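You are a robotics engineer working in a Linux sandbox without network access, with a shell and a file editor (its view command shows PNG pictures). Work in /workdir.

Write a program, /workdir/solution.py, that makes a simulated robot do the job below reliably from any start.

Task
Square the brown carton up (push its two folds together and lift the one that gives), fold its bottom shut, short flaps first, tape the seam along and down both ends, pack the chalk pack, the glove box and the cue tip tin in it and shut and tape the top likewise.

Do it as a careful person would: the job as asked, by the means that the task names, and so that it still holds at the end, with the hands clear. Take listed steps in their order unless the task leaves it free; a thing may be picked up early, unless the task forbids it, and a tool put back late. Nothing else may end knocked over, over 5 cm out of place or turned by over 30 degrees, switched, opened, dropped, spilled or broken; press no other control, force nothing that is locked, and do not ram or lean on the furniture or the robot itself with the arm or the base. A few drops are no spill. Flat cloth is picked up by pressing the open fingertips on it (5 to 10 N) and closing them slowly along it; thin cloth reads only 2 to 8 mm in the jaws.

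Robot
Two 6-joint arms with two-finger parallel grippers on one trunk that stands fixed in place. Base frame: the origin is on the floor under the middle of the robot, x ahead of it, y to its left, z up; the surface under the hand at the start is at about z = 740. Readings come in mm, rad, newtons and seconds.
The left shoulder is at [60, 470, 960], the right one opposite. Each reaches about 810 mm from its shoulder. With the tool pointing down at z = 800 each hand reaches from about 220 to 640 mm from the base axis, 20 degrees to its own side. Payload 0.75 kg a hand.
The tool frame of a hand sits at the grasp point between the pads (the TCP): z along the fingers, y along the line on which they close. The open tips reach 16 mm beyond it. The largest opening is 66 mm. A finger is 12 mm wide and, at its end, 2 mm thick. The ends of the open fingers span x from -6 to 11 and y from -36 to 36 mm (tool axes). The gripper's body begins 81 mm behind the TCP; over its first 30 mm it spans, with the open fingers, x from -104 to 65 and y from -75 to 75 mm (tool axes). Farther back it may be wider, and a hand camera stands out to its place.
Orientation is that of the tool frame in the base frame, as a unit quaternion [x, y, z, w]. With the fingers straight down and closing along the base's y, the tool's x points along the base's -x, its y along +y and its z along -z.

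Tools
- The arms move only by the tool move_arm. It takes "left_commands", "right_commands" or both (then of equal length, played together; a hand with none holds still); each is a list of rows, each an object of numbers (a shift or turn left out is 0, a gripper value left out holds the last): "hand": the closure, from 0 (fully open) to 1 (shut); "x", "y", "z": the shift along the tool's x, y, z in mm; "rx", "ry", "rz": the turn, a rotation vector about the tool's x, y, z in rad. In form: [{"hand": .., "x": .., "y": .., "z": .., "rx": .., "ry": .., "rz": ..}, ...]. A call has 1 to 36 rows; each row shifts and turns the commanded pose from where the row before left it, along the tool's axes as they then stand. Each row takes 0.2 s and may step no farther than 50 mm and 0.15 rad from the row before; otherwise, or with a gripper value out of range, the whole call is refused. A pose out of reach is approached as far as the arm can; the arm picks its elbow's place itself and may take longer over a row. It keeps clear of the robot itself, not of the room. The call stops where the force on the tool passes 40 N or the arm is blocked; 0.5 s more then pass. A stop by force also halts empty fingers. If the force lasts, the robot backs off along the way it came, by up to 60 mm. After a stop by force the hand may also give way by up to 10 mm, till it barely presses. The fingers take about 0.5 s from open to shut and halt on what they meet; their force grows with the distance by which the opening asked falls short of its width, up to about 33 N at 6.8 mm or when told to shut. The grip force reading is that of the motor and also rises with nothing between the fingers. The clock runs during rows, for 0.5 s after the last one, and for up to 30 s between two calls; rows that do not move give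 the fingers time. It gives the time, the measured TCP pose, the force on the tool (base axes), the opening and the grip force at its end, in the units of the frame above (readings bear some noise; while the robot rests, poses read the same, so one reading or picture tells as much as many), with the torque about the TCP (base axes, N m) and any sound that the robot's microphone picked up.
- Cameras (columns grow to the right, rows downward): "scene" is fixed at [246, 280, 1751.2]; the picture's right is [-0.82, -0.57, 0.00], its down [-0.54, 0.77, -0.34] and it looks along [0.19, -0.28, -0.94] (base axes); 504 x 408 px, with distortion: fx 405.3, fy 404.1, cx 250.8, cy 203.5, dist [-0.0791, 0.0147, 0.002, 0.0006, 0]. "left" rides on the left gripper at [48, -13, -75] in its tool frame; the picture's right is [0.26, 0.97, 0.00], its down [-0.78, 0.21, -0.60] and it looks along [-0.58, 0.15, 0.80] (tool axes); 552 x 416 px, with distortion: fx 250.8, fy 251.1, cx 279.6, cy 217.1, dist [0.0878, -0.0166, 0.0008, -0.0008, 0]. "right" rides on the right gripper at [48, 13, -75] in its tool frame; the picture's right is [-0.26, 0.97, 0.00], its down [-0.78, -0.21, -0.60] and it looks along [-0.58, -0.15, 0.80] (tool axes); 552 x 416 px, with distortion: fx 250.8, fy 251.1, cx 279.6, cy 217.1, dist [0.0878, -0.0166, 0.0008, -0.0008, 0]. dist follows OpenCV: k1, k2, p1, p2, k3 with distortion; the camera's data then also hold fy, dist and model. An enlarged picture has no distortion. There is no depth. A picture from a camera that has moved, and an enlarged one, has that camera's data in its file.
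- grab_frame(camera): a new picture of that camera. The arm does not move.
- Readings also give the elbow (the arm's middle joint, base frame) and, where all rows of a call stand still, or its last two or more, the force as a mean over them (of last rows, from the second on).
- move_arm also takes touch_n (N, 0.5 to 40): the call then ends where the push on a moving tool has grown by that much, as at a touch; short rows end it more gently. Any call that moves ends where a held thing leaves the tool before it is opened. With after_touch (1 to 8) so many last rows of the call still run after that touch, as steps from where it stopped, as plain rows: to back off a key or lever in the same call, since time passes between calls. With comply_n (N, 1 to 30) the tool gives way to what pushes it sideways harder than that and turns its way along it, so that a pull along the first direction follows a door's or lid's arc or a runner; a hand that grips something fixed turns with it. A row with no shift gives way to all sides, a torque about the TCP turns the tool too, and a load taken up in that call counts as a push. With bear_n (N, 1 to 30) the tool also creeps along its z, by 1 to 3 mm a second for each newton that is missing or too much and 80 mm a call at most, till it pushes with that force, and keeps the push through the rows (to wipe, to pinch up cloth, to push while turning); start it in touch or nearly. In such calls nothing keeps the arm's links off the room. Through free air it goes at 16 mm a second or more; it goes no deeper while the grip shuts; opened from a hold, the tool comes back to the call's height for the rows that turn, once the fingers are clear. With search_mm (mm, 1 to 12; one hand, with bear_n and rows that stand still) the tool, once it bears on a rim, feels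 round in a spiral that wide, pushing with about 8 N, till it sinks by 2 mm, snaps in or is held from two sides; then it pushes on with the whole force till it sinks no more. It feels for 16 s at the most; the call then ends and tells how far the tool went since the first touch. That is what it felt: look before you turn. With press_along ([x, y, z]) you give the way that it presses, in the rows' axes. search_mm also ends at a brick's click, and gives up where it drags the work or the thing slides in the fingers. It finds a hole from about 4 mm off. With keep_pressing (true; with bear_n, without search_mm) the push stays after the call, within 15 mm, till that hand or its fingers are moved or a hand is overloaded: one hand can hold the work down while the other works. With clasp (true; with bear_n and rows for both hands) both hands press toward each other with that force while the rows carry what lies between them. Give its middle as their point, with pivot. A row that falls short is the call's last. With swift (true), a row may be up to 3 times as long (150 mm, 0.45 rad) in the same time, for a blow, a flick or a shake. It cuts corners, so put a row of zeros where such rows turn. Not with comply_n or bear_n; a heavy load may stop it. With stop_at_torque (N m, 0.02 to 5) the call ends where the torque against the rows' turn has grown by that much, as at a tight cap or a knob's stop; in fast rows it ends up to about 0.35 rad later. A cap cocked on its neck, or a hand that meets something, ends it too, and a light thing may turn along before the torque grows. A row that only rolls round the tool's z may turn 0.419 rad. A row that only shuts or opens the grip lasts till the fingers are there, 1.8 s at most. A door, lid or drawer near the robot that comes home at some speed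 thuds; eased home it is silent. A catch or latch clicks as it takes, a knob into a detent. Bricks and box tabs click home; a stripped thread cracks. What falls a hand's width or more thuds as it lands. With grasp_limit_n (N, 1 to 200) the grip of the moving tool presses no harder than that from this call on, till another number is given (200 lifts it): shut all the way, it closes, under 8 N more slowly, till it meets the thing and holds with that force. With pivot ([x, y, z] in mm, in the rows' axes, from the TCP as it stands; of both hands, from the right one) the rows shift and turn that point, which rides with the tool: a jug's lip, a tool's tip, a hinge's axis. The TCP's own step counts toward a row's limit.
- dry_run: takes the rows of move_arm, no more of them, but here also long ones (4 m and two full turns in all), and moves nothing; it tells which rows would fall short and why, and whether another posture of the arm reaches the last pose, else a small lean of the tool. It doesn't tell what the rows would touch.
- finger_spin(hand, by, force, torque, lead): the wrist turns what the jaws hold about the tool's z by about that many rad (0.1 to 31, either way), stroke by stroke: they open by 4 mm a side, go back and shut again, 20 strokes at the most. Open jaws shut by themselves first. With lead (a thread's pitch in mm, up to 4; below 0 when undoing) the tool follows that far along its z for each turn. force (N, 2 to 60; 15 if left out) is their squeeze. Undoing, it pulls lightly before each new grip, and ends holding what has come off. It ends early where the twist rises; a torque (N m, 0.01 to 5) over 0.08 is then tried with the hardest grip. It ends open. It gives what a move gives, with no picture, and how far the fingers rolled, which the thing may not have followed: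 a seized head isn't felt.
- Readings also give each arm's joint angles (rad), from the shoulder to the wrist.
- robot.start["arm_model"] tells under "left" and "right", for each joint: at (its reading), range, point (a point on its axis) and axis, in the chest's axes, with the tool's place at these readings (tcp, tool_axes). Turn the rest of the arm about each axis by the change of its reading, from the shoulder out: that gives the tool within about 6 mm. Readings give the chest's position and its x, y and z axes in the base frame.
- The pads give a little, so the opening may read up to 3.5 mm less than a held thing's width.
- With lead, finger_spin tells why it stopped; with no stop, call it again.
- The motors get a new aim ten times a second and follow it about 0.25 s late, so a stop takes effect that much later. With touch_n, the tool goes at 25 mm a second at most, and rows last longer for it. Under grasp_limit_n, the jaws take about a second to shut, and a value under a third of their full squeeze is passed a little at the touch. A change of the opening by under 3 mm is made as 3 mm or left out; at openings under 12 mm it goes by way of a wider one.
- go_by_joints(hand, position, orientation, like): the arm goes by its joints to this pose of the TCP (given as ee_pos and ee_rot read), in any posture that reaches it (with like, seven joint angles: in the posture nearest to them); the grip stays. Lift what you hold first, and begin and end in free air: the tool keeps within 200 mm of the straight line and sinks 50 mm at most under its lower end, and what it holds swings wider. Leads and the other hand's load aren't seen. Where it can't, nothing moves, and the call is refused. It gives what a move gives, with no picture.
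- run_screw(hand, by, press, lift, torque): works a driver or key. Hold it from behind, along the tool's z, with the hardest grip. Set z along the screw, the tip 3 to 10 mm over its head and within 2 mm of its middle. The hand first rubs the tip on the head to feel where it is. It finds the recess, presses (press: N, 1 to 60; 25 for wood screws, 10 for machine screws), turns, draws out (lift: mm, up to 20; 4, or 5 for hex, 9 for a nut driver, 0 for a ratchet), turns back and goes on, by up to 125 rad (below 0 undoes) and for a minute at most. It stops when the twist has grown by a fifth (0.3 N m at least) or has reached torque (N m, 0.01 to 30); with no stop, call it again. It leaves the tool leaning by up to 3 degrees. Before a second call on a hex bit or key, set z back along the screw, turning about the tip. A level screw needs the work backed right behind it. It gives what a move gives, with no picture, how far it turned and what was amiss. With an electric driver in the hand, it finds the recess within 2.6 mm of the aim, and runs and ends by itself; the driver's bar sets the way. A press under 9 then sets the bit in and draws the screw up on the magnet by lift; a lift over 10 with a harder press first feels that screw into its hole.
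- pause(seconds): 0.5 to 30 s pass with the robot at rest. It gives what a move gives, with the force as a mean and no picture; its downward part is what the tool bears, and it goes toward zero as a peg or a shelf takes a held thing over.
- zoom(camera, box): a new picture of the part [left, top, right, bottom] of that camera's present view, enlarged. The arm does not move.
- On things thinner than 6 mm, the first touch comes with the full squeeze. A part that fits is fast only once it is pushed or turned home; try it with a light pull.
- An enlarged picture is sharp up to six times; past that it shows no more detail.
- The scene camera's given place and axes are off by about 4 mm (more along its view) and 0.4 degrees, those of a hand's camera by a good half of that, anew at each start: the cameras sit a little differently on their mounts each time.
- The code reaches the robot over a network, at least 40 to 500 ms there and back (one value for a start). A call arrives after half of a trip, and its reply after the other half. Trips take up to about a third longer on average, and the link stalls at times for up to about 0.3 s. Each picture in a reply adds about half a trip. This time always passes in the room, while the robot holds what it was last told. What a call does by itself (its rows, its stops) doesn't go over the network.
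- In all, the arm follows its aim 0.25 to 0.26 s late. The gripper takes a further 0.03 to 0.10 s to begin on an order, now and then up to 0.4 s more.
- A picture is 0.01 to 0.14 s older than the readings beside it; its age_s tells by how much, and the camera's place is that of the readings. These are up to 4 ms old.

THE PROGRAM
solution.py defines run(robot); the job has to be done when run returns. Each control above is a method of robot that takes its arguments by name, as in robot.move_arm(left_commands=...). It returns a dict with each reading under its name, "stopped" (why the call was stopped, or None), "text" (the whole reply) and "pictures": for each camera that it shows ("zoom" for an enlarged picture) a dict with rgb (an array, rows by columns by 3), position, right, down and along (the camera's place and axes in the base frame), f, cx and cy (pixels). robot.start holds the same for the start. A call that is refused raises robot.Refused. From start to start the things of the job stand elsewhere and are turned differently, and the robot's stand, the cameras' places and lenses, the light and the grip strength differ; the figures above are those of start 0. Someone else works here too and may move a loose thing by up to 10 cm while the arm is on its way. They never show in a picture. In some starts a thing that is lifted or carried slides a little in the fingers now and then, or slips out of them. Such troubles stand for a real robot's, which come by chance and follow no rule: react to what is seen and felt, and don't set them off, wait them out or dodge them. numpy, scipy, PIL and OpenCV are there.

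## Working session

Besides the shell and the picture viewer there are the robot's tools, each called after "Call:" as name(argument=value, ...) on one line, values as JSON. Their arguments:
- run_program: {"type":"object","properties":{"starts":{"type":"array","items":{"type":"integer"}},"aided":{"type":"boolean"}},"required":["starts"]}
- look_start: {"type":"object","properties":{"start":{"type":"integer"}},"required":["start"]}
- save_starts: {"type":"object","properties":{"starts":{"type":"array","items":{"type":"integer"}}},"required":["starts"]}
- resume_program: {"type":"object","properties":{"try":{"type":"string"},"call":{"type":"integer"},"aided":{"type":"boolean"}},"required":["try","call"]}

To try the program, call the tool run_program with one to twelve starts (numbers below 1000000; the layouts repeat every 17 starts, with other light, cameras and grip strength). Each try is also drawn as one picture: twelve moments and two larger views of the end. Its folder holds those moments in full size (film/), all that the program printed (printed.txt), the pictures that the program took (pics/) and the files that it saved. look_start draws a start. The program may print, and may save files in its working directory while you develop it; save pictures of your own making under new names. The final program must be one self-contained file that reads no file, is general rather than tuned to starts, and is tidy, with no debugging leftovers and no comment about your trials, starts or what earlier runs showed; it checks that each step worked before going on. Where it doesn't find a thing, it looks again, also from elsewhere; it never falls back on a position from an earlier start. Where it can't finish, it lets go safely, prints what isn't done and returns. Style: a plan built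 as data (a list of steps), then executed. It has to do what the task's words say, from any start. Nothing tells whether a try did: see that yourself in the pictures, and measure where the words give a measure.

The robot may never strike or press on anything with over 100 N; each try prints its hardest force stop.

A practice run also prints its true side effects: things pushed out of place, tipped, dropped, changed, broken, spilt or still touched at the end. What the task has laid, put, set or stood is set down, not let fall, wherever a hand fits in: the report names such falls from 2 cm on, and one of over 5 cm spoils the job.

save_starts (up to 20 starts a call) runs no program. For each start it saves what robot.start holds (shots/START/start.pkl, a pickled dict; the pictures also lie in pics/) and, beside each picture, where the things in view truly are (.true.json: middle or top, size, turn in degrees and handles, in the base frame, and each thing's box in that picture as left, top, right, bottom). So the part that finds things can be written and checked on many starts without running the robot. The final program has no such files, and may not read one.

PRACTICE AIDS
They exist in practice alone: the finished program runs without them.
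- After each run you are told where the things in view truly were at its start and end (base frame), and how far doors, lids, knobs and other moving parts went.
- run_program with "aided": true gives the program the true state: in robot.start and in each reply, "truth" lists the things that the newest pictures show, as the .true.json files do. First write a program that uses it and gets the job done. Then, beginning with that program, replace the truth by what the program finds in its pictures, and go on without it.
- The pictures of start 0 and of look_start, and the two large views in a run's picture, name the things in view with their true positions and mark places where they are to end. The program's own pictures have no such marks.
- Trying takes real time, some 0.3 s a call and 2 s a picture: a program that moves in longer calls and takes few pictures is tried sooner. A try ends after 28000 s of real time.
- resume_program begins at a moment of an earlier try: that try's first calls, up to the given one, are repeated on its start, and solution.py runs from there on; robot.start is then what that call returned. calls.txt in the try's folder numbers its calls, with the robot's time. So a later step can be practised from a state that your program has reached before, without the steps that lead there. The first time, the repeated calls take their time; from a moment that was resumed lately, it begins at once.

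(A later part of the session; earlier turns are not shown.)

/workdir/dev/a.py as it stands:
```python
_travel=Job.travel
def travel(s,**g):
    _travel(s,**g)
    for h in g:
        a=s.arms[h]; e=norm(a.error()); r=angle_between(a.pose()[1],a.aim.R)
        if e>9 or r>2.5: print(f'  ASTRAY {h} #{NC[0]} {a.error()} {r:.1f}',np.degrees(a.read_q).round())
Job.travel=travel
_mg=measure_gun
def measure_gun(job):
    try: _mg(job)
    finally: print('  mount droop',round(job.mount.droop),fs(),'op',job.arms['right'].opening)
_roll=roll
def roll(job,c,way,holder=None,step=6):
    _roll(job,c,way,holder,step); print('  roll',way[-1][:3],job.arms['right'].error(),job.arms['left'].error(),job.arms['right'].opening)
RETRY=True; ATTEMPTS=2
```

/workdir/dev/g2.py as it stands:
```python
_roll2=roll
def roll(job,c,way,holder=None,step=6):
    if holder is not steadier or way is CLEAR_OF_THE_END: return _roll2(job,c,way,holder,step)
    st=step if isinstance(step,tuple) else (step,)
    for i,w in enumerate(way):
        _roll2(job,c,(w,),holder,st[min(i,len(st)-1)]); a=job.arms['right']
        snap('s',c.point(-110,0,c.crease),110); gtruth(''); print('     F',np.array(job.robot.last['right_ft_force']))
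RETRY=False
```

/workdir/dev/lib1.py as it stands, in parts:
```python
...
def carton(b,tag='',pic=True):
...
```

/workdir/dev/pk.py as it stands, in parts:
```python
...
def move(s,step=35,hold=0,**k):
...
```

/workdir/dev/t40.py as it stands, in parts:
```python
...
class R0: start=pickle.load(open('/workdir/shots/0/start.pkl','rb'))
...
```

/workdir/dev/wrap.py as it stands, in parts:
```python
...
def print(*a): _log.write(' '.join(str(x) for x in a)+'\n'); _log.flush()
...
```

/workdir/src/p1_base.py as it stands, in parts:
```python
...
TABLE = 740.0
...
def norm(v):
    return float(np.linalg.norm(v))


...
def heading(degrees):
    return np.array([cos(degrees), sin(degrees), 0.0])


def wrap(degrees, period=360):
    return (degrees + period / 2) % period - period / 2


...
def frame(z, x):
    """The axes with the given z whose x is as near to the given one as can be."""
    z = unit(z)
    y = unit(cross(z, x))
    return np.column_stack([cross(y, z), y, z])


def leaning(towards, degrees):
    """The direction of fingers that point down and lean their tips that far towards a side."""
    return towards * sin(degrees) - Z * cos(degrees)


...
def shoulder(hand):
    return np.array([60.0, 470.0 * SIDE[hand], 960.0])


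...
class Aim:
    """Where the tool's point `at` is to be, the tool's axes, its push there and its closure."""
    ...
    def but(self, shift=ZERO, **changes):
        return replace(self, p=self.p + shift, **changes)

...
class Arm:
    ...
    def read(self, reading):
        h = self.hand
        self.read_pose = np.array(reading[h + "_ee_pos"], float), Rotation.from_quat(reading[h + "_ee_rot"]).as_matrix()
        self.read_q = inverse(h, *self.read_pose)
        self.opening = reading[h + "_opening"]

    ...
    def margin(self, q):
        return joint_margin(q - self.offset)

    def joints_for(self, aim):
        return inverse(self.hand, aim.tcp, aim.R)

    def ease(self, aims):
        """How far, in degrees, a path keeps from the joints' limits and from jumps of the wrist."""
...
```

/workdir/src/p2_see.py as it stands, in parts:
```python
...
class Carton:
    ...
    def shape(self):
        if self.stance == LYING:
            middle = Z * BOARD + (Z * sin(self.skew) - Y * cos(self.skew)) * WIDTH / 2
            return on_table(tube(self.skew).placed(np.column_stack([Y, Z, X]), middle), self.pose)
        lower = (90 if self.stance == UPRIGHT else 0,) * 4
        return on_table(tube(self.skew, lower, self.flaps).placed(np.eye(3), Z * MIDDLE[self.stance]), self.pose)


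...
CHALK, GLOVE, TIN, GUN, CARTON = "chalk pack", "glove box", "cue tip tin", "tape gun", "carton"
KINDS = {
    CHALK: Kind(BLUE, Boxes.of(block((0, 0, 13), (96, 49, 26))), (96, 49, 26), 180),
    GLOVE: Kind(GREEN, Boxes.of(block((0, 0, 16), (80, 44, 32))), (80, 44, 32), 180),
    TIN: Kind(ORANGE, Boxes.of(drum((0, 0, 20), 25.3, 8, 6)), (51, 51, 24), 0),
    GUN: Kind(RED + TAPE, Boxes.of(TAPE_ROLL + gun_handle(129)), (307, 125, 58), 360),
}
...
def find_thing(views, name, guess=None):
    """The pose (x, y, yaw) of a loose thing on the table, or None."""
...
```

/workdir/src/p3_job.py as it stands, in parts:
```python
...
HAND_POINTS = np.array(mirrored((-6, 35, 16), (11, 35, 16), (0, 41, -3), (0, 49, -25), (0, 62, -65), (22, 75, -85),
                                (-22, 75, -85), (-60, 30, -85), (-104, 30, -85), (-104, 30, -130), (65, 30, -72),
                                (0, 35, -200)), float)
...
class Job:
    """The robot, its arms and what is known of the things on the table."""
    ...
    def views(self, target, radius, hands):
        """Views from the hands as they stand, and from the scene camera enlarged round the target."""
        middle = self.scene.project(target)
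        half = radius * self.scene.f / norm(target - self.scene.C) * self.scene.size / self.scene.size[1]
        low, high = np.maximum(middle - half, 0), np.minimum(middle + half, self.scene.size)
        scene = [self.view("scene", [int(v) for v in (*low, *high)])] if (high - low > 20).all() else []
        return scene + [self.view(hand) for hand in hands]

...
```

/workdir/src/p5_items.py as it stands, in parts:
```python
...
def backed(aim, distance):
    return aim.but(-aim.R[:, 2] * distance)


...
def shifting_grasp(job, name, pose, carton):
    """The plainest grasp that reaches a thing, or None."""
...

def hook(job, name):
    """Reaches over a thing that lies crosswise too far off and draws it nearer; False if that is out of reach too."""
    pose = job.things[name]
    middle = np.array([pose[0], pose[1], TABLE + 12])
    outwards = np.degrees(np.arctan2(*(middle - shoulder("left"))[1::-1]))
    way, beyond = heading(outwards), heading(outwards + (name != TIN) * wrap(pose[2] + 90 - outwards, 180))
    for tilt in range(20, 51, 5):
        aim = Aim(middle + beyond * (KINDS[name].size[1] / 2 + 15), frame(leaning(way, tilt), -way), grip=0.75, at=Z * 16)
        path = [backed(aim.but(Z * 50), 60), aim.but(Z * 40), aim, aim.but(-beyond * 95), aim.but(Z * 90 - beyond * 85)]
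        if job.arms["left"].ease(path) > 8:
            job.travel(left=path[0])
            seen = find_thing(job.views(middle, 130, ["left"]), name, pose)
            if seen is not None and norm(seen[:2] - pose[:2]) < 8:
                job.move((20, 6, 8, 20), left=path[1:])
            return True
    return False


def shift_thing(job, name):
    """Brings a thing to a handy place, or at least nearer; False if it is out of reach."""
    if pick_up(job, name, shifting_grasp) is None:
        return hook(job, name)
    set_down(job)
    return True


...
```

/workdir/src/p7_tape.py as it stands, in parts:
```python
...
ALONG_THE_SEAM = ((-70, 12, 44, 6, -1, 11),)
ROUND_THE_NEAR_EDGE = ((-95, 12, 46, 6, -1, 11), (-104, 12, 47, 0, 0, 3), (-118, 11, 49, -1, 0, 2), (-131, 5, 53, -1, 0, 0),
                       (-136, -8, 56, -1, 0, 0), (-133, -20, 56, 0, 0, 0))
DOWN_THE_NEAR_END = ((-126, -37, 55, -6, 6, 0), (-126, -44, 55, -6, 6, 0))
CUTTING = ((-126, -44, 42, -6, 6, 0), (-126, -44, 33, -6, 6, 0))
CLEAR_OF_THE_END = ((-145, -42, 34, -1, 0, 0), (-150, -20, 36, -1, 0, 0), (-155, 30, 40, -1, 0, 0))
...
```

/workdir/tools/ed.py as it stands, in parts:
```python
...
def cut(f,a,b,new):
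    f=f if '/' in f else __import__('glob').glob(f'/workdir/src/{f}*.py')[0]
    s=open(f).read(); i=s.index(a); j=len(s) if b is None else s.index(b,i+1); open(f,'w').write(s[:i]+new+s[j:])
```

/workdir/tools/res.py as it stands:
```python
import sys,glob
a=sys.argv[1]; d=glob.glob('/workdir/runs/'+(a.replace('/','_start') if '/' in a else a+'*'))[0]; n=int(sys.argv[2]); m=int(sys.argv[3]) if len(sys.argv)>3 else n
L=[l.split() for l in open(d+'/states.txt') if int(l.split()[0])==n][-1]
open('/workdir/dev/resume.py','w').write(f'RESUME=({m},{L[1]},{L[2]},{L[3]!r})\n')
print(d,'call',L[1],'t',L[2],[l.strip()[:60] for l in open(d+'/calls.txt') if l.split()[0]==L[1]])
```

View /tmp/m.png

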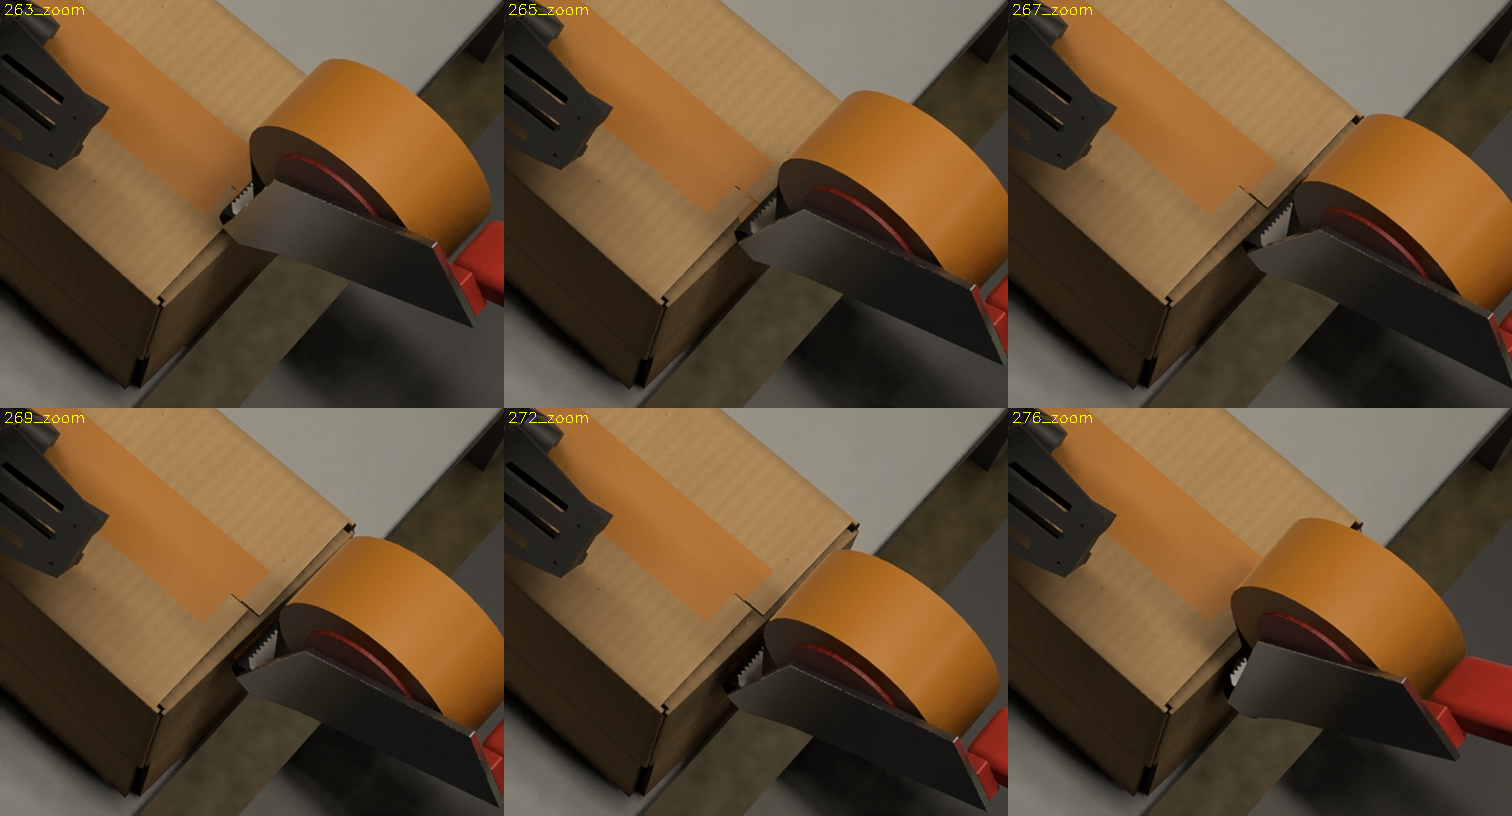

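```bash
cd /workdir && cat tools/ed.py && python3 - <<'E'
exec(open('tools/ed.py').read())
cut('p7','ROUND_THE_NEAR_EDGE = ','CUTTING = ','''ROUND_THE_NEAR_EDGE = ((-105, 12, 46, 6, -1, 11), (-112, 12, 47, 0, 0, 3), (-124, 10, 50, -1, 0, 1), (-133, 2, 53, -1, 0, 0),
                       (-135, -9, 56, -1, 0, 0), (-133, -14, 56, 0, 0, 0))
DOWN_THE_NEAR_END = ((-126, -31, 55, -6, 6, 0), (-126, -44, 55, -6, 6, 0))
''')
E
grep -n -A4 "^ROUND_THE" src/p7_tape.py; python3 tools/res.py 074/3 6; tools/mk.sh dev/a.py dev/x5.py dev/g2.py "LAST=8"; cat dev/t47.py dev/t46.py
```

```text
def sub(f,a,b,n=1):
    f=f if '/' in f else __import__('glob').glob(f'/workdir/src/{f}*.py')[0]
    s=open(f).read(); assert s.count(a)>=1,(f,a); open(f,'w').write(s.replace(a,b) if n==0 else s.replace(a,b,n))
def cut(f,a,b,new):
    f=f if '/' in f else __import__('glob').glob(f'/workdir/src/{f}*.py')[0]
    s=open(f).read(); i=s.index(a); j=len(s) if b is None else s.index(b,i+1); open(f,'w').write(s[:i]+new+s[j:])
131:ROUND_THE_NEAR_EDGE = ((-105, 12, 46, 6, -1, 11), (-112, 12, 47, 0, 0, 3), (-124, 10, 50, -1, 0, 1), (-133, 2, 53, -1, 0, 0),
132-                       (-135, -9, 56, -1, 0, 0), (-133, -14, 56, 0, 0, 0))
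133-DOWN_THE_NEAR_END = ((-126, -31, 55, -6, 6, 0), (-126, -44, 55, -6, 6, 0))
134-CUTTING = ((-126, -44, 42, -6, 6, 0), (-126, -44, 33, -6, 6, 0))
135-CLEAR_OF_THE_END = ((-145, -42, 34, -1, 0, 0), (-150, -20, 36, -1, 0, 0), (-155, 30, 40, -1, 0, 0))
/workdir/runs/074_start3 call 193 t 315.0 ['193 315.4 s grab_frame']
exec(open('/workdir/dev/t40.py').read().split("if __name__")[0])
j=Job(R0); arm=j.arms['left']
j.travel=lambda **k:print('  travel',k['left'].tcp,np.degrees(arm.joints_for(k['left'])))
j.views=lambda *a:[]
j.move=lambda s,left:print('  path',[a.p for a in left],[round((a.tcp+HAND_POINTS@a.R.T)[4:,2].min()-TABLE) for a in left])
find_thing=lambda v,n,p:p
for p in ((589,180,60),(616,193,-109),(643,159,-134),(665,135,19),(700,140,60)):
    j.things={CHALK:np.array(p,float)}; print(p,hook(j,CHALK))
exec(open('/workdir/dev/t40.py').read().split("if __name__")[0])
import json,glob
j=Job(R0); arm=j.arms['left']
for s in map(int,__import__('sys').argv[1:]):
    T={}
    for f in glob.glob(f'/workdir/shots/{s}/**/*.true.json',recursive=True):
        d=json.load(open(f)); d=d if isinstance(d,list) else d.get('things',d)
        for t in d: T[t['name']]=t
    if not all(n in T for n in ITEMS): print(s,'missing',[n for n in ITEMS if n not in T]); continue
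    j.things={n:np.array([*T[n]['centre'][:2],T[n]['yaw']],float) for n in ITEMS}
    c=T.get('brown carton',dict(centre=[400,-60],yaw=-90)); j.carton=Carton(LYING,np.array([*c['centre'][:2],c['yaw']+90]),2.0)
    out=f'{s}'
    for n in ITEMS:
        p=j.things[n]; ready=lies_ready(j,n,p); g=None if ready else shifting_grasp(j,n,p,j.carton.shape())
        d=p[:2]-shoulder('left')[:2]
        out+=f" | {n[:2]} {p} "+('ready' if ready else f'tilt {g.tilt} al {g.along:.0f}' if g else f'NONE r={norm(d):.0f} rel={wrap(p[2]-np.degrees(np.arctan2(d[1],d[0])),180):.0f}')
    print(out)
    if s==12:
        n=GLOVE; p=j.things[n]; print(j.carton.pose,T.get('brown carton'), j.carton.local(np.r_[p[:2],0]))
        for way in ways_along(n,p):
          for tilt in (0,20,40):
            g=grasp_on(n,p,way,tilt,0); aim=g.aim
            points = aim.p + HAND_POINTS @ aim.R.T
            sweep = np.vstack([points, points + Z * 40] + [points - aim.R[:, 2] * d for d in (15, 50, 100)])
            print(way,tilt,round(arm.ease([backed(aim, 100), aim, aim.but(Z * 40), backed(aim.but(Z * 40), 70)])),round(j.carton.shape().distance(sweep)),[round(o.distance(sweep)) for o in neighbours(j,n)])
```

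Call:
resume_program(try="074_start3", call=193, aided=true)

```text
start 3: the program ran to its end; ended at 444 s after 74 calls; force stops 0; side effects: none; picture: runs/077_start3/film.png
truly, at the start (base frame, mm): brown carton middle [405.0, -55.0, 742.0], turned -90.0 degrees; chalk pack middle [589.0, 180.0, 753.0], turned 60.0 degrees; brown carton inside top [360.0, -55.0, 818.0], turned -90.0 degrees; glove box middle [482.0, 286.0, 756.0], turned -53.0 degrees; cue tip tin middle [297.0, 103.0, 752.0], turned 47.0 degrees; brown carton back bottom flap middle [316.0, -205.0, 751.0], turned to 0.0 degrees (shut 90.0, open 0.0); brown carton back wall middle [405.0, -205.0, 751.0], turned to 178.0 degrees (shut 90.0, open 0.0); brown carton front bottom flap middle [316.0, -55.0, 742.0], turned to 0.0 degrees (shut 90.0, open 0.0); brown carton left bottom flap middle [320.0, -20.0, 748.0], turned to 0.0 degrees (shut 90.0, open 0.0); brown carton left wall middle [405.0, -20.0, 748.0], turned to 2.0 degrees (shut 90.0, open 0.0); brown carton back top flap middle [494.0, -205.0, 751.0], turned to 0.0 degrees (shut 90.0, open 0.0); brown carton front top flap middle [494.0, -55.0, 742.0], turned to 0.0 degrees (shut 90.0, open 0.0); brown carton left top flap middle [490.0, -20.0, 748.0], turned to 0.0 degrees (shut 90.0, open 0.0); red tape gun middle [434.0, -463.0, 769.0], turned 5.0 degrees
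truly, at the end (base frame, mm): brown carton middle [339.0, -186.0, 866.0], turned 0.0 degrees; chalk pack middle [528.0, 391.0, 753.0], turned -30.0 degrees; brown carton inside top [339.0, -110.0, 911.0], turned 0.0 degrees; glove box middle [482.0, 286.0, 756.0], turned -53.0 degrees; cue tip tin middle [342.0, 219.0, 752.0], turned 62.0 degrees; brown carton left bottom flap middle [268.0, -111.0, 913.0], turned to 90.3 degrees (shut 90.0, open 0.0); brown carton right bottom flap middle [415.0, -108.0, 913.0], turned to 90.1 degrees (shut 90.0, open 0.0); brown carton left wall middle [230.0, -109.0, 866.0], turned to 87.5 degrees (shut 90.0, open 0.0); brown carton right wall middle [454.0, -110.0, 866.0], turned to 87.5 degrees (shut 90.0, open 0.0); brown carton back bottom flap middle [345.0, -71.0, 917.0], turned to 90.3 degrees (shut 90.0, open 0.0); brown carton front bottom flap middle [339.0, -148.0, 917.0], turned to 90.3 degrees (shut 90.0, open 0.0); brown carton back wall middle [345.0, -33.0, 866.0], turned to 92.5 degrees (shut 90.0, open 0.0); brown carton right top flap middle [454.0, -110.0, 782.0], turned to -0.0 degrees (shut 90.0, open 0.0); brown carton left top flap middle [230.0, -109.0, 782.0], turned to -0.0 degrees (shut 90.0, open 0.0); brown carton back top flap middle [345.0, -34.0, 778.0], turned to 1.1 degrees (shut 90.0, open 0.0); leaflet middle [779.0, -130.0, 873.0], turned -90.0 degrees
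truly, parts that move: brown carton back bottom flap turns from 90 (shut) to 0 (open) degrees: 0 at the start, 0 to 90.4 on the way, 90.3 at the end; brown carton back wall turns from 90 (shut) to 0 (open) degrees: 178 at the start, 92.5 to 178 on the way, 92.5 at the end; brown carton front bottom flap turns from 90 (shut) to 0 (open) degrees: 0 at the start, 0 to 90.3 on the way, 90.3 at the end; brown carton left bottom flap turns from 90 (shut) to 0 (open) degrees: 0 at the start, 0 to 90.3 on the way, 90.3 at the end; brown carton left wall turns from 90 (shut) to 0 (open) degrees: 2 at the start, 2 to 87.5 on the way, 87.5 at the end; brown carton back top flap turns from 90 (shut) to 0 (open) degrees: 0 at the start, 0 to 4.3 on the way, 1.1 at the end; brown carton front top flap turns from 90 (shut) to 0 (open) degrees: 0 at the start, -1.1 to 1.9 on the way, 1 at the end; brown carton left top flap turns from 90 (shut) to 0 (open) degrees: 0 at the start, 0 to 0 on the way, -0 at the end
```

```bash
cd /workdir && grep -E "roll|SOUND|==|Setback" runs/077_start3/log.txt | cut -c1-140; cat dev/t40.py | head -30; cat > dev/t47.py <<'E'
exec(open('/workdir/dev/t40.py').read().split("if __name__")[0])
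j=Job(R0); arm=j.arms['left']
name=CHALK
for pose in ((589,180,60),(616,193,-109),(643,159,-134),(665,135,19),(700,140,60)):
    pose=np.array(pose,float)
    middle = np.array([pose[0], pose[1], TABLE + 12])
    outwards = np.degrees(np.arctan2(*(middle - shoulder("left"))[1::-1]))
    way, beyond = heading(outwards), heading(outwards + (name != TIN) * wrap(pose[2] + 90 - outwards, 180))
    print(pose,round(outwards),round(norm((middle-shoulder('left'))[:2])),beyond)
    for tilt in range(20, 71, 10):
        aim = Aim(middle + beyond * (KINDS[name].size[1] / 2 + 15), frame(leaning(way, tilt), -way), grip=0.75, at=Z * 16)
        path = [backed(aim.but(Z * 50), 60), aim.but(Z * 40), aim, aim.but(-beyond * 95), aim.but(Z * 90 - beyond * 85)]
        print('  ',tilt,[round(arm.margin(arm.joints_for(a))) for a in path],np.degrees(arm.joints_for(aim)).round(),round((aim.tcp+HAND_POINTS@aim.R.T)[4:,2].min()-TABLE))
E
python3 dev/t47.py
```

```text
== 6 tape the bottom t=315 #194
  roll (134, -40, 15) [-2.6 -1.4 -2.6] [-3.   0.2 -1.4] 21.7
  SOUND heard 362.5 rip, rip, rip, rip
  roll (65, 12, 38) [-5.5 -2.4 -2.7] [-2.9  0.5 -1.4] 22.6
  SOUND heard 374.6 rip, rip, rip, rip
  roll (-70, 12, 44) [-3.1 -3.7 -2.6] [-0.   2.2 -3.2] 22.6
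  SOUND heard 380.6 rip
  roll (-105, 12, 46) [-2.3 -3.8 -3.1] [-0.2  1.   2.3] 22.6
   gun true droop 76.7 swing 5.7 c [-21.1  27.1  81.6] roller [-54.8  -9.5 224. ] | model droop 75.2 c [-19.3  17.1  84.9] roller [-55.6 -33
  roll (-112, 12, 47) [-1.9 -2.9 -2.9] [-0.1  0.9  2.3] 21.7
   gun true droop 76.4 swing 0.3 c [-22.   20.   84.1] roller [-55.5 -30.2 222.4] | model droop 75.2 c [-19.3  17.1  84.9] roller [-55.6 -33
  roll (-124, 10, 50) [ 1.4 -1.5 -0.7] [-0.1  0.9  2.3] 21.7
   gun true droop 76.1 swing 0.3 c [-21.9  19.9  84.4] roller [-56.  -30.4 222.5] | model droop 75.2 c [-19.3  17.1  84.9] roller [-55.6 -33
  roll (-133, 2, 53) [ 3.2 -2.2  0.2] [-0.1  0.9  2.3] 21.7
   gun true droop 76.2 swing -0.1 c [-21.5  20.   85.2] roller [-55.4 -31.2 223. ] | model droop 75.2 c [-19.3  17.1  84.9] roller [-55.6 -3
  roll (-135, -9, 56) [ 4.8 -2.1  1.9] [-0.1  0.9  2.3] 21.7
   gun true droop 76.1 swing -0.9 c [-21.7  19.   85.2] roller [-55.6 -34.1 222.3] | model droop 75.2 c [-19.3  17.1  84.9] roller [-55.6 -3
  roll (-133, -14, 56) [ 4.2 -1.3 -0.1] [-0.1  0.9  2.3] 21.7
   gun true droop 76.0 swing 0.0 c [-21.6  19.5  85.2] roller [-56.  -31.4 223. ] | model droop 75.2 c [-19.3  17.1  84.9] roller [-55.6 -33
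  SOUND heard 389.3 rip
  roll (-126, -31, 55) [-1.8 -0.2 -1.5] [ 0.3 -0.3  2.3] 22.8
   gun true droop 77.0 swing -6.3 c [-21.4  10.9  87.8] roller [-51.8 -55.4 219.9] | model droop 75.2 c [-19.3  17.1  84.9] roller [-55.6 -3
  SOUND heard 390.7 rip
  roll (-126, -44, 55) [-1.  -0.  -0.6] [ 0.6 -0.2  2.2] 22.8
   gun true droop 77.0 swing -6.9 c [-21.1  10.1  87.2] roller [-51.5 -57.6 218.5] | model droop 75.2 c [-19.3  17.1  84.9] roller [-55.6 -3
  SOUND heard 393.3 snap
  roll (-126, -44, 42) [-2.4  1.4  2. ] [ 0.6 -0.2  2.2] 22.8
   gun true droop 77.1 swing -6.3 c [-21.6  11.   87.1] roller [-51.9 -55.3 219.2] | model droop 75.2 c [-19.3  17.1  84.9] roller [-55.6 -3
  roll (-126, -44, 33) [-6.2  2.9  2.6] [ 0.7 -0.1  2.2] 22.8
   gun true droop 77.3 swing -6.8 c [-21.9  10.6  86.7] roller [-51.5 -56.9 218.3] | model droop 75.2 c [-19.3  17.1  84.9] roller [-55.6 -3
  roll (-155, 30, 40) [ 2.8 -1.7  0.9] [0.5 0.1 2.2] 22.6
== 7 put the tape gun back t=406 #242
== 8 check the bottom's tape t=433 #251
== end t=444 #267
exec(''.join(open(f).read() for f in sorted(__import__('glob').glob('/workdir/src/p*.py'))))
np.set_printoptions(precision=0,suppress=True,linewidth=200)
import itertools,pickle
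class R0: start=pickle.load(open('/workdir/shots/0/start.pkl','rb'))
def mk(droop):
    j=Job(R0); axes=np.diag([1.,-1,-1]); j.mount=Mount(axes,PADS-axes@HANDLE).moved(droop); return j
WAY=DOWN_THE_FAR_END+STICKING_ON+UP_THE_FAR_END+OVER_THE_FAR_EDGE+ALONG_THE_SEAM+ROUND_THE_NEAR_EDGE+DOWN_THE_NEAR_END+CUTTING+CLEAR_OF_THE_END
def rng(hand,aims):
    q=np.degrees([inverse(hand,a.tcp,a.R) for a in aims]); return q.min(0),q.max(0),min(joint_margin(np.radians(x)) for x in q)
def lefts(c): return [straddle(c,85),straddle(c,0),straddle(c,50).but(c.axes[1]*90),steadier(c,70).but(c.axes[1]*70),steadier(c,15),steadier(c,0)]
def lf(c): return [long_flap_tips(c,a,60,o) for a,o in ((-35,50),(-5,50),(-35,0),(0,0),(50,0),(92,0))]
if __name__=='__main__':
  j=mk(80)
  for pose in ((423,-438,-12),(434,-463,5),(483,-450,1),(450,-455,19),(449,-411,-9),(548,-497,-10),(582,-480,0),(582,-470,12),(423,-470,0),(423,-411,20),(423,-510,-20),(582,-510,-20)):
    for S in (HOISTING,LAYING_DOWN):
      a=handle_path(j,np.array(pose,float),S); r=rng('right',a); print(pose,round(np.degrees(np.arctan2(a[0].R[1,0],a[0].R[0,0]))-pose[2]),round(j.arms['right'].ease(a),1),r[0][2],r[0][4],end=' | ')
    print()
  for D in ((63,82),):
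    J=[mk(d) for d in D]
    for st in (INVERTED,UPRIGHT):
      R=[]
      for pose in itertools.product((325,340,355,370,385),(-140,-125,-110,-95,-80),(-5,0,5,10,15)):
        if st==UPRIGHT and pose[0]<360: continue
        c=Carton(st,np.array(pose,float))
        r=rng('right',[a for j in J for a in roller_aims(j,c,WAY)]); l=rng('left',lefts(c)); f=min(rng(h,[x[h] for x in lf(c)])[2] for h in SIDE)
        R.append((min(r[2],l[2],f),pose,round(r[2]),round(l[2]),round(f),r[0],r[1],l[0][2]))
      for x in sorted(R,key=lambda x:-x[0])[:7]: print(D,st,*x[1:])
[589. 180.  60.] -29 603 [ 1. -0.  0.]
   20 [24, 14, 11, 24, 37] [-29.  59.  51.   0.  49.  -0.] 30
   30 [30, 21, 17, 7, 21] [-29.  53.  67.   0.  30.  -0.] 28
   40 [11, 10, 5, -3, 4] [-29.  51.  78.   0.  11.  -0.] 27
   50 [-3, -4, -4, -5, -4] [ -29.   50.   86.  179.    6. -179.] 19
   60 [-5, -5, -5, -5, -5] [ -29.   52.   90.  180.   22. -180.] 0
   70 [-5, -5, -5, -5, -5] [ -29.   56.   92.  180.   38. -180.] -19
[ 616.  193. -109.] -26 621 [ 1. -0.  0.]
   20 [20, 9, 5, 26, 33] [-26.  65.  40.  -0.  55.   1.] 30
   30 [29, 17, 13, 10, 23] [-26.  57.  59.  -0.  33.   1.] 28
   40 [13, 13, 9, -5, 6] [-26.  54.  72.  -1.  15.   2.] 27
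   50 [-5, -5, -3, -3, -1] [ -26.   53.   80. -171.    3.  171.] 19
   60 [-4, -3, -4, -4, -4] [ -26.   54.   85. -178.   19.  179.] 0
   70 [-4, -4, -4, -5, -4] [ -26.   57.   87. -179.   35.  179.] -19
[ 643.  159. -134.] -28 661 [ 1. -1.  0.]
   20 [-11, -11, -11, 19, 25] [-29.  79.  11.   0.  70.  -1.] 30
   30 [20, 6, 2, 17, 29] [-29.  68.  36.   1.  45.  -1.] 28
   40 [19, 13, 9, 0, 12] [-29.  61.  55.   2.  23.  -2.] 27
   50 [0, 3, -1, 1, -5] [-29.  59.  66.  10.   5. -11.] 19
   60 [-1, 1, -1, -3, -1] [ -29.   60.   72.  175.   12. -176.] 0
   70 [-3, -3, -3, -4, -3] [ -29.   62.   75.  177.   27. -178.] -19
[665. 135.  19.] -29 692 [ 0. -1.  0.]
   20 [-11, -11, -11, 8, 12] [-31.  79.  11.   1.  70.  -2.] 30
   30 [12, -11, -11, 15, 22] [-31.  81.  11.   1.  58.  -3.] 28
   40 [22, 7, 2, 7, 19] [-32.  68.  42.   3.  30.  -5.] 27
   50 [4, 8, 5, -1, 1] [-32.  64.  56.  11.  11. -13.] 19
   60 [4, -1, 1, 3, 5] [ -32.   64.   63.  161.    7. -162.] 0
   70 [0, 1, 1, -1, 1] [ -32.   66.   67.  173.   23. -174.] -19
[700. 140.  60.] -27 720 [ 1. -0.  0.]
   20 [-11, -11, -11, 3, -11] [-27.  79.  11.   0.  70.  -0.] 30
   30 [-11, -11, -11, 12, 18] [-27.  81.  11.   0.  58.  -0.] 28
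   40 [11, -11, -13, 10, 21] [-27.  83.  11.   0.  46.  -0.] 27
   50 [11, -1, -6, -4, 3] [-27.  76.  29.   0.  24.  -0.] 19
   60 [-3, 0, -3, -4, -4] [-27.  73.  44.   3.   4.  -3.] 0
   70 [-5, -4, -4, -5, -5] [ -27.   73.   49.  179.   13. -179.] -19
```

```bash
cd /workdir && python3 - <<'E'
exec(open('tools/ed.py').read())
cut('p5','def hook(','def shift_thing','''def hooking_path(job, name, pose):
    """The left fingers' way down behind a thing and back towards the shoulder with it, or None."""
    middle = np.array([pose[0], pose[1], TABLE + 12])
    outwards = np.degrees(np.arctan2(*(middle - shoulder("left"))[1::-1]))
    way, beyond = heading(outwards), heading(outwards + (name != TIN) * wrap(pose[2] + 90 - outwards, 180))

    def claw(back, up, tilt):
        p = middle + beyond * (KINDS[name].size[1] / 2 + 13 - back) + Z * up
        return Aim(p, frame(leaning(way, tilt), -way), grip=0.75, at=Z * 16)

    paths = [[backed(claw(0, 50, tilt), 60), claw(0, 35, tilt), claw(0, 0, tilt), claw(90, 0, tilt / 2), claw(80, 90, tilt / 2)]
             for tilt in range(20, 57, 4)]
    path = max(paths, key=lambda path: min(job.arms["left"].ease(path), 10))
    return path if job.arms["left"].ease(path) > 0 else None


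def hook(job, name):
    """Draws a thing nearer that lies too far off to be grasped; False if that is out of reach too."""
    pose = job.things[name]
    path = hooking_path(job, name, pose)
    if path is None:
        return False
    for aim in path[:2]:
        job.travel(left=aim)
        seen = find_thing(job.views(aim.p, 150, ["left"]), name, pose)
        if seen is None or norm(seen[:2] - pose[:2]) > 8:
            job.move(20, left=path[0])
            return True
    job.move((6, 8, 20), left=path[2:])
    return True


''')
E
cat > dev/t47.py <<'E'
exec(open('/workdir/dev/t40.py').read().split("if __name__")[0])
j=Job(R0); arm=j.arms['left']; sh=j.carton.shape()
name=CHALK; j.packed=[TIN,GLOVE]
for r in range(600,761,20):
    s=''
    for rel in range(0,180,15):
        pose=np.array([*(shoulder('left')+heading(-27)*r)[:2],-27+rel]); j.things={CHALK:pose}
        g=shifting_grasp(j,name,pose,sh); h=hooking_path(j,name,pose)
        s+=' '+('G' if g else '-')+('H' if h else '-')
    print(r,s,pose)
E
time python3 dev/t47.py; python3 dev/t46.py 0 1 2 3 4 5 6 7 8 9 10 11 13 14 15 16 | cut -c1-200
```

```text
600  GH GH GH GH GH GH -H GH GH GH GH GH [595. 198. 138.]
620  GH GH GH GH GH -H -H -H GH GH GH GH [612. 189. 138.]
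640  GH GH GH GH GH -H -H -H GH GH GH GH [630. 179. 138.]
660  GH GH GH GH -H -H -H -H -H GH GH GH [648. 170. 138.]
680  G- GH GH GH -H -H -H -H -H GH GH GH [666. 161. 138.]
700  G- G- GH -H -H -H -H -H -H -H GH G- [684. 152. 138.]
720  G- G- G- -- -- -- -- -- -- -- G- G- [702. 143. 138.]
740  -- G- -- -- -- -- -- -- -- -- -- G- [719. 134. 138.]
760  -- -- -- -- -- -- -- -- -- -- -- -- [737. 125. 138.]
0 | cu [ 331.  147. -173.] tilt 20 al 0 | gl [475. 191.  31.] tilt 20 al 0 | ch [568. 332. 122.] ready
1 | cu [411. 334. -95.] ready | gl [ 427.  231. -108.] ready | ch [ 556.  271. -160.] ready
2 | cu [424.  88.  31.] tilt 20 al 0 | gl [458. 222.  12.] ready | ch [570. 246.  94.] ready
3 | cu [297. 103.  47.] tilt 20 al 0 | gl [482. 286. -53.] ready | ch [589. 180.  60.] NONE r=603 rel=89
4 | cu [283. 110.  -2.] tilt 20 al 0 | gl [ 352.  291. -149.] ready | ch [ 512.  155. -159.] tilt 20 al 0
5 | cu [347. 236. -24.] ready | gl [469.  90.  34.] tilt 20 al 0 | ch [672. 221. -28.] ready
6 | cu [547. 111. -84.] tilt 20 al 0 | gl [440. 253. 138.] ready | ch [668. 146.   9.] tilt 40 al -22
7 | cu [ 549.  -10. -177.] tilt 40 al 0 | gl [658. 181. 106.] tilt 40 al 0 | ch [ 431.  296. -161.] ready
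8 | cu [409. 254.  49.] ready | gl [ 497.  154. -129.] tilt 20 al 0 | ch [ 616.  193. -109.] NONE r=621 rel=-83
9 | cu [397. 142.  -5.] tilt 20 al 0 | gl [359. 341. 113.] ready | ch [553. 288. -11.] ready
10 | cu [ 294.  215. -159.] ready | gl [420. 133. 118.] tilt 20 al 0 | ch [ 542.  228. -133.] ready
11 | cu [281. 214. 167.] ready | gl [ 424.  163. -155.] tilt 20 al 0 | ch [603. 145. 176.] tilt 20 al 0
13 | cu [470. 214.  68.] ready | gl [552. 107.   0.] tilt 20 al 0 | ch [ 620.  269. -163.] ready
14 | cu [527.  -5.   6.] tilt 30 al 0 | gl [481. 130. 114.] tilt 20 al 0 | ch [ 354.  232. -168.] ready
15 | cu [387. 232. -81.] ready | gl [472. 116. -47.] tilt 20 al 0 | ch [ 643.  159. -134.] NONE r=661 rel=74
16 | cu [439. 147. 125.] tilt 20 al 0 | gl [ 522.  268. -144.] ready | ch [685. 148. 124.] tilt 50 al -22
real	0m1.886s
user	0m2.065s
sys	0m0.020s
```

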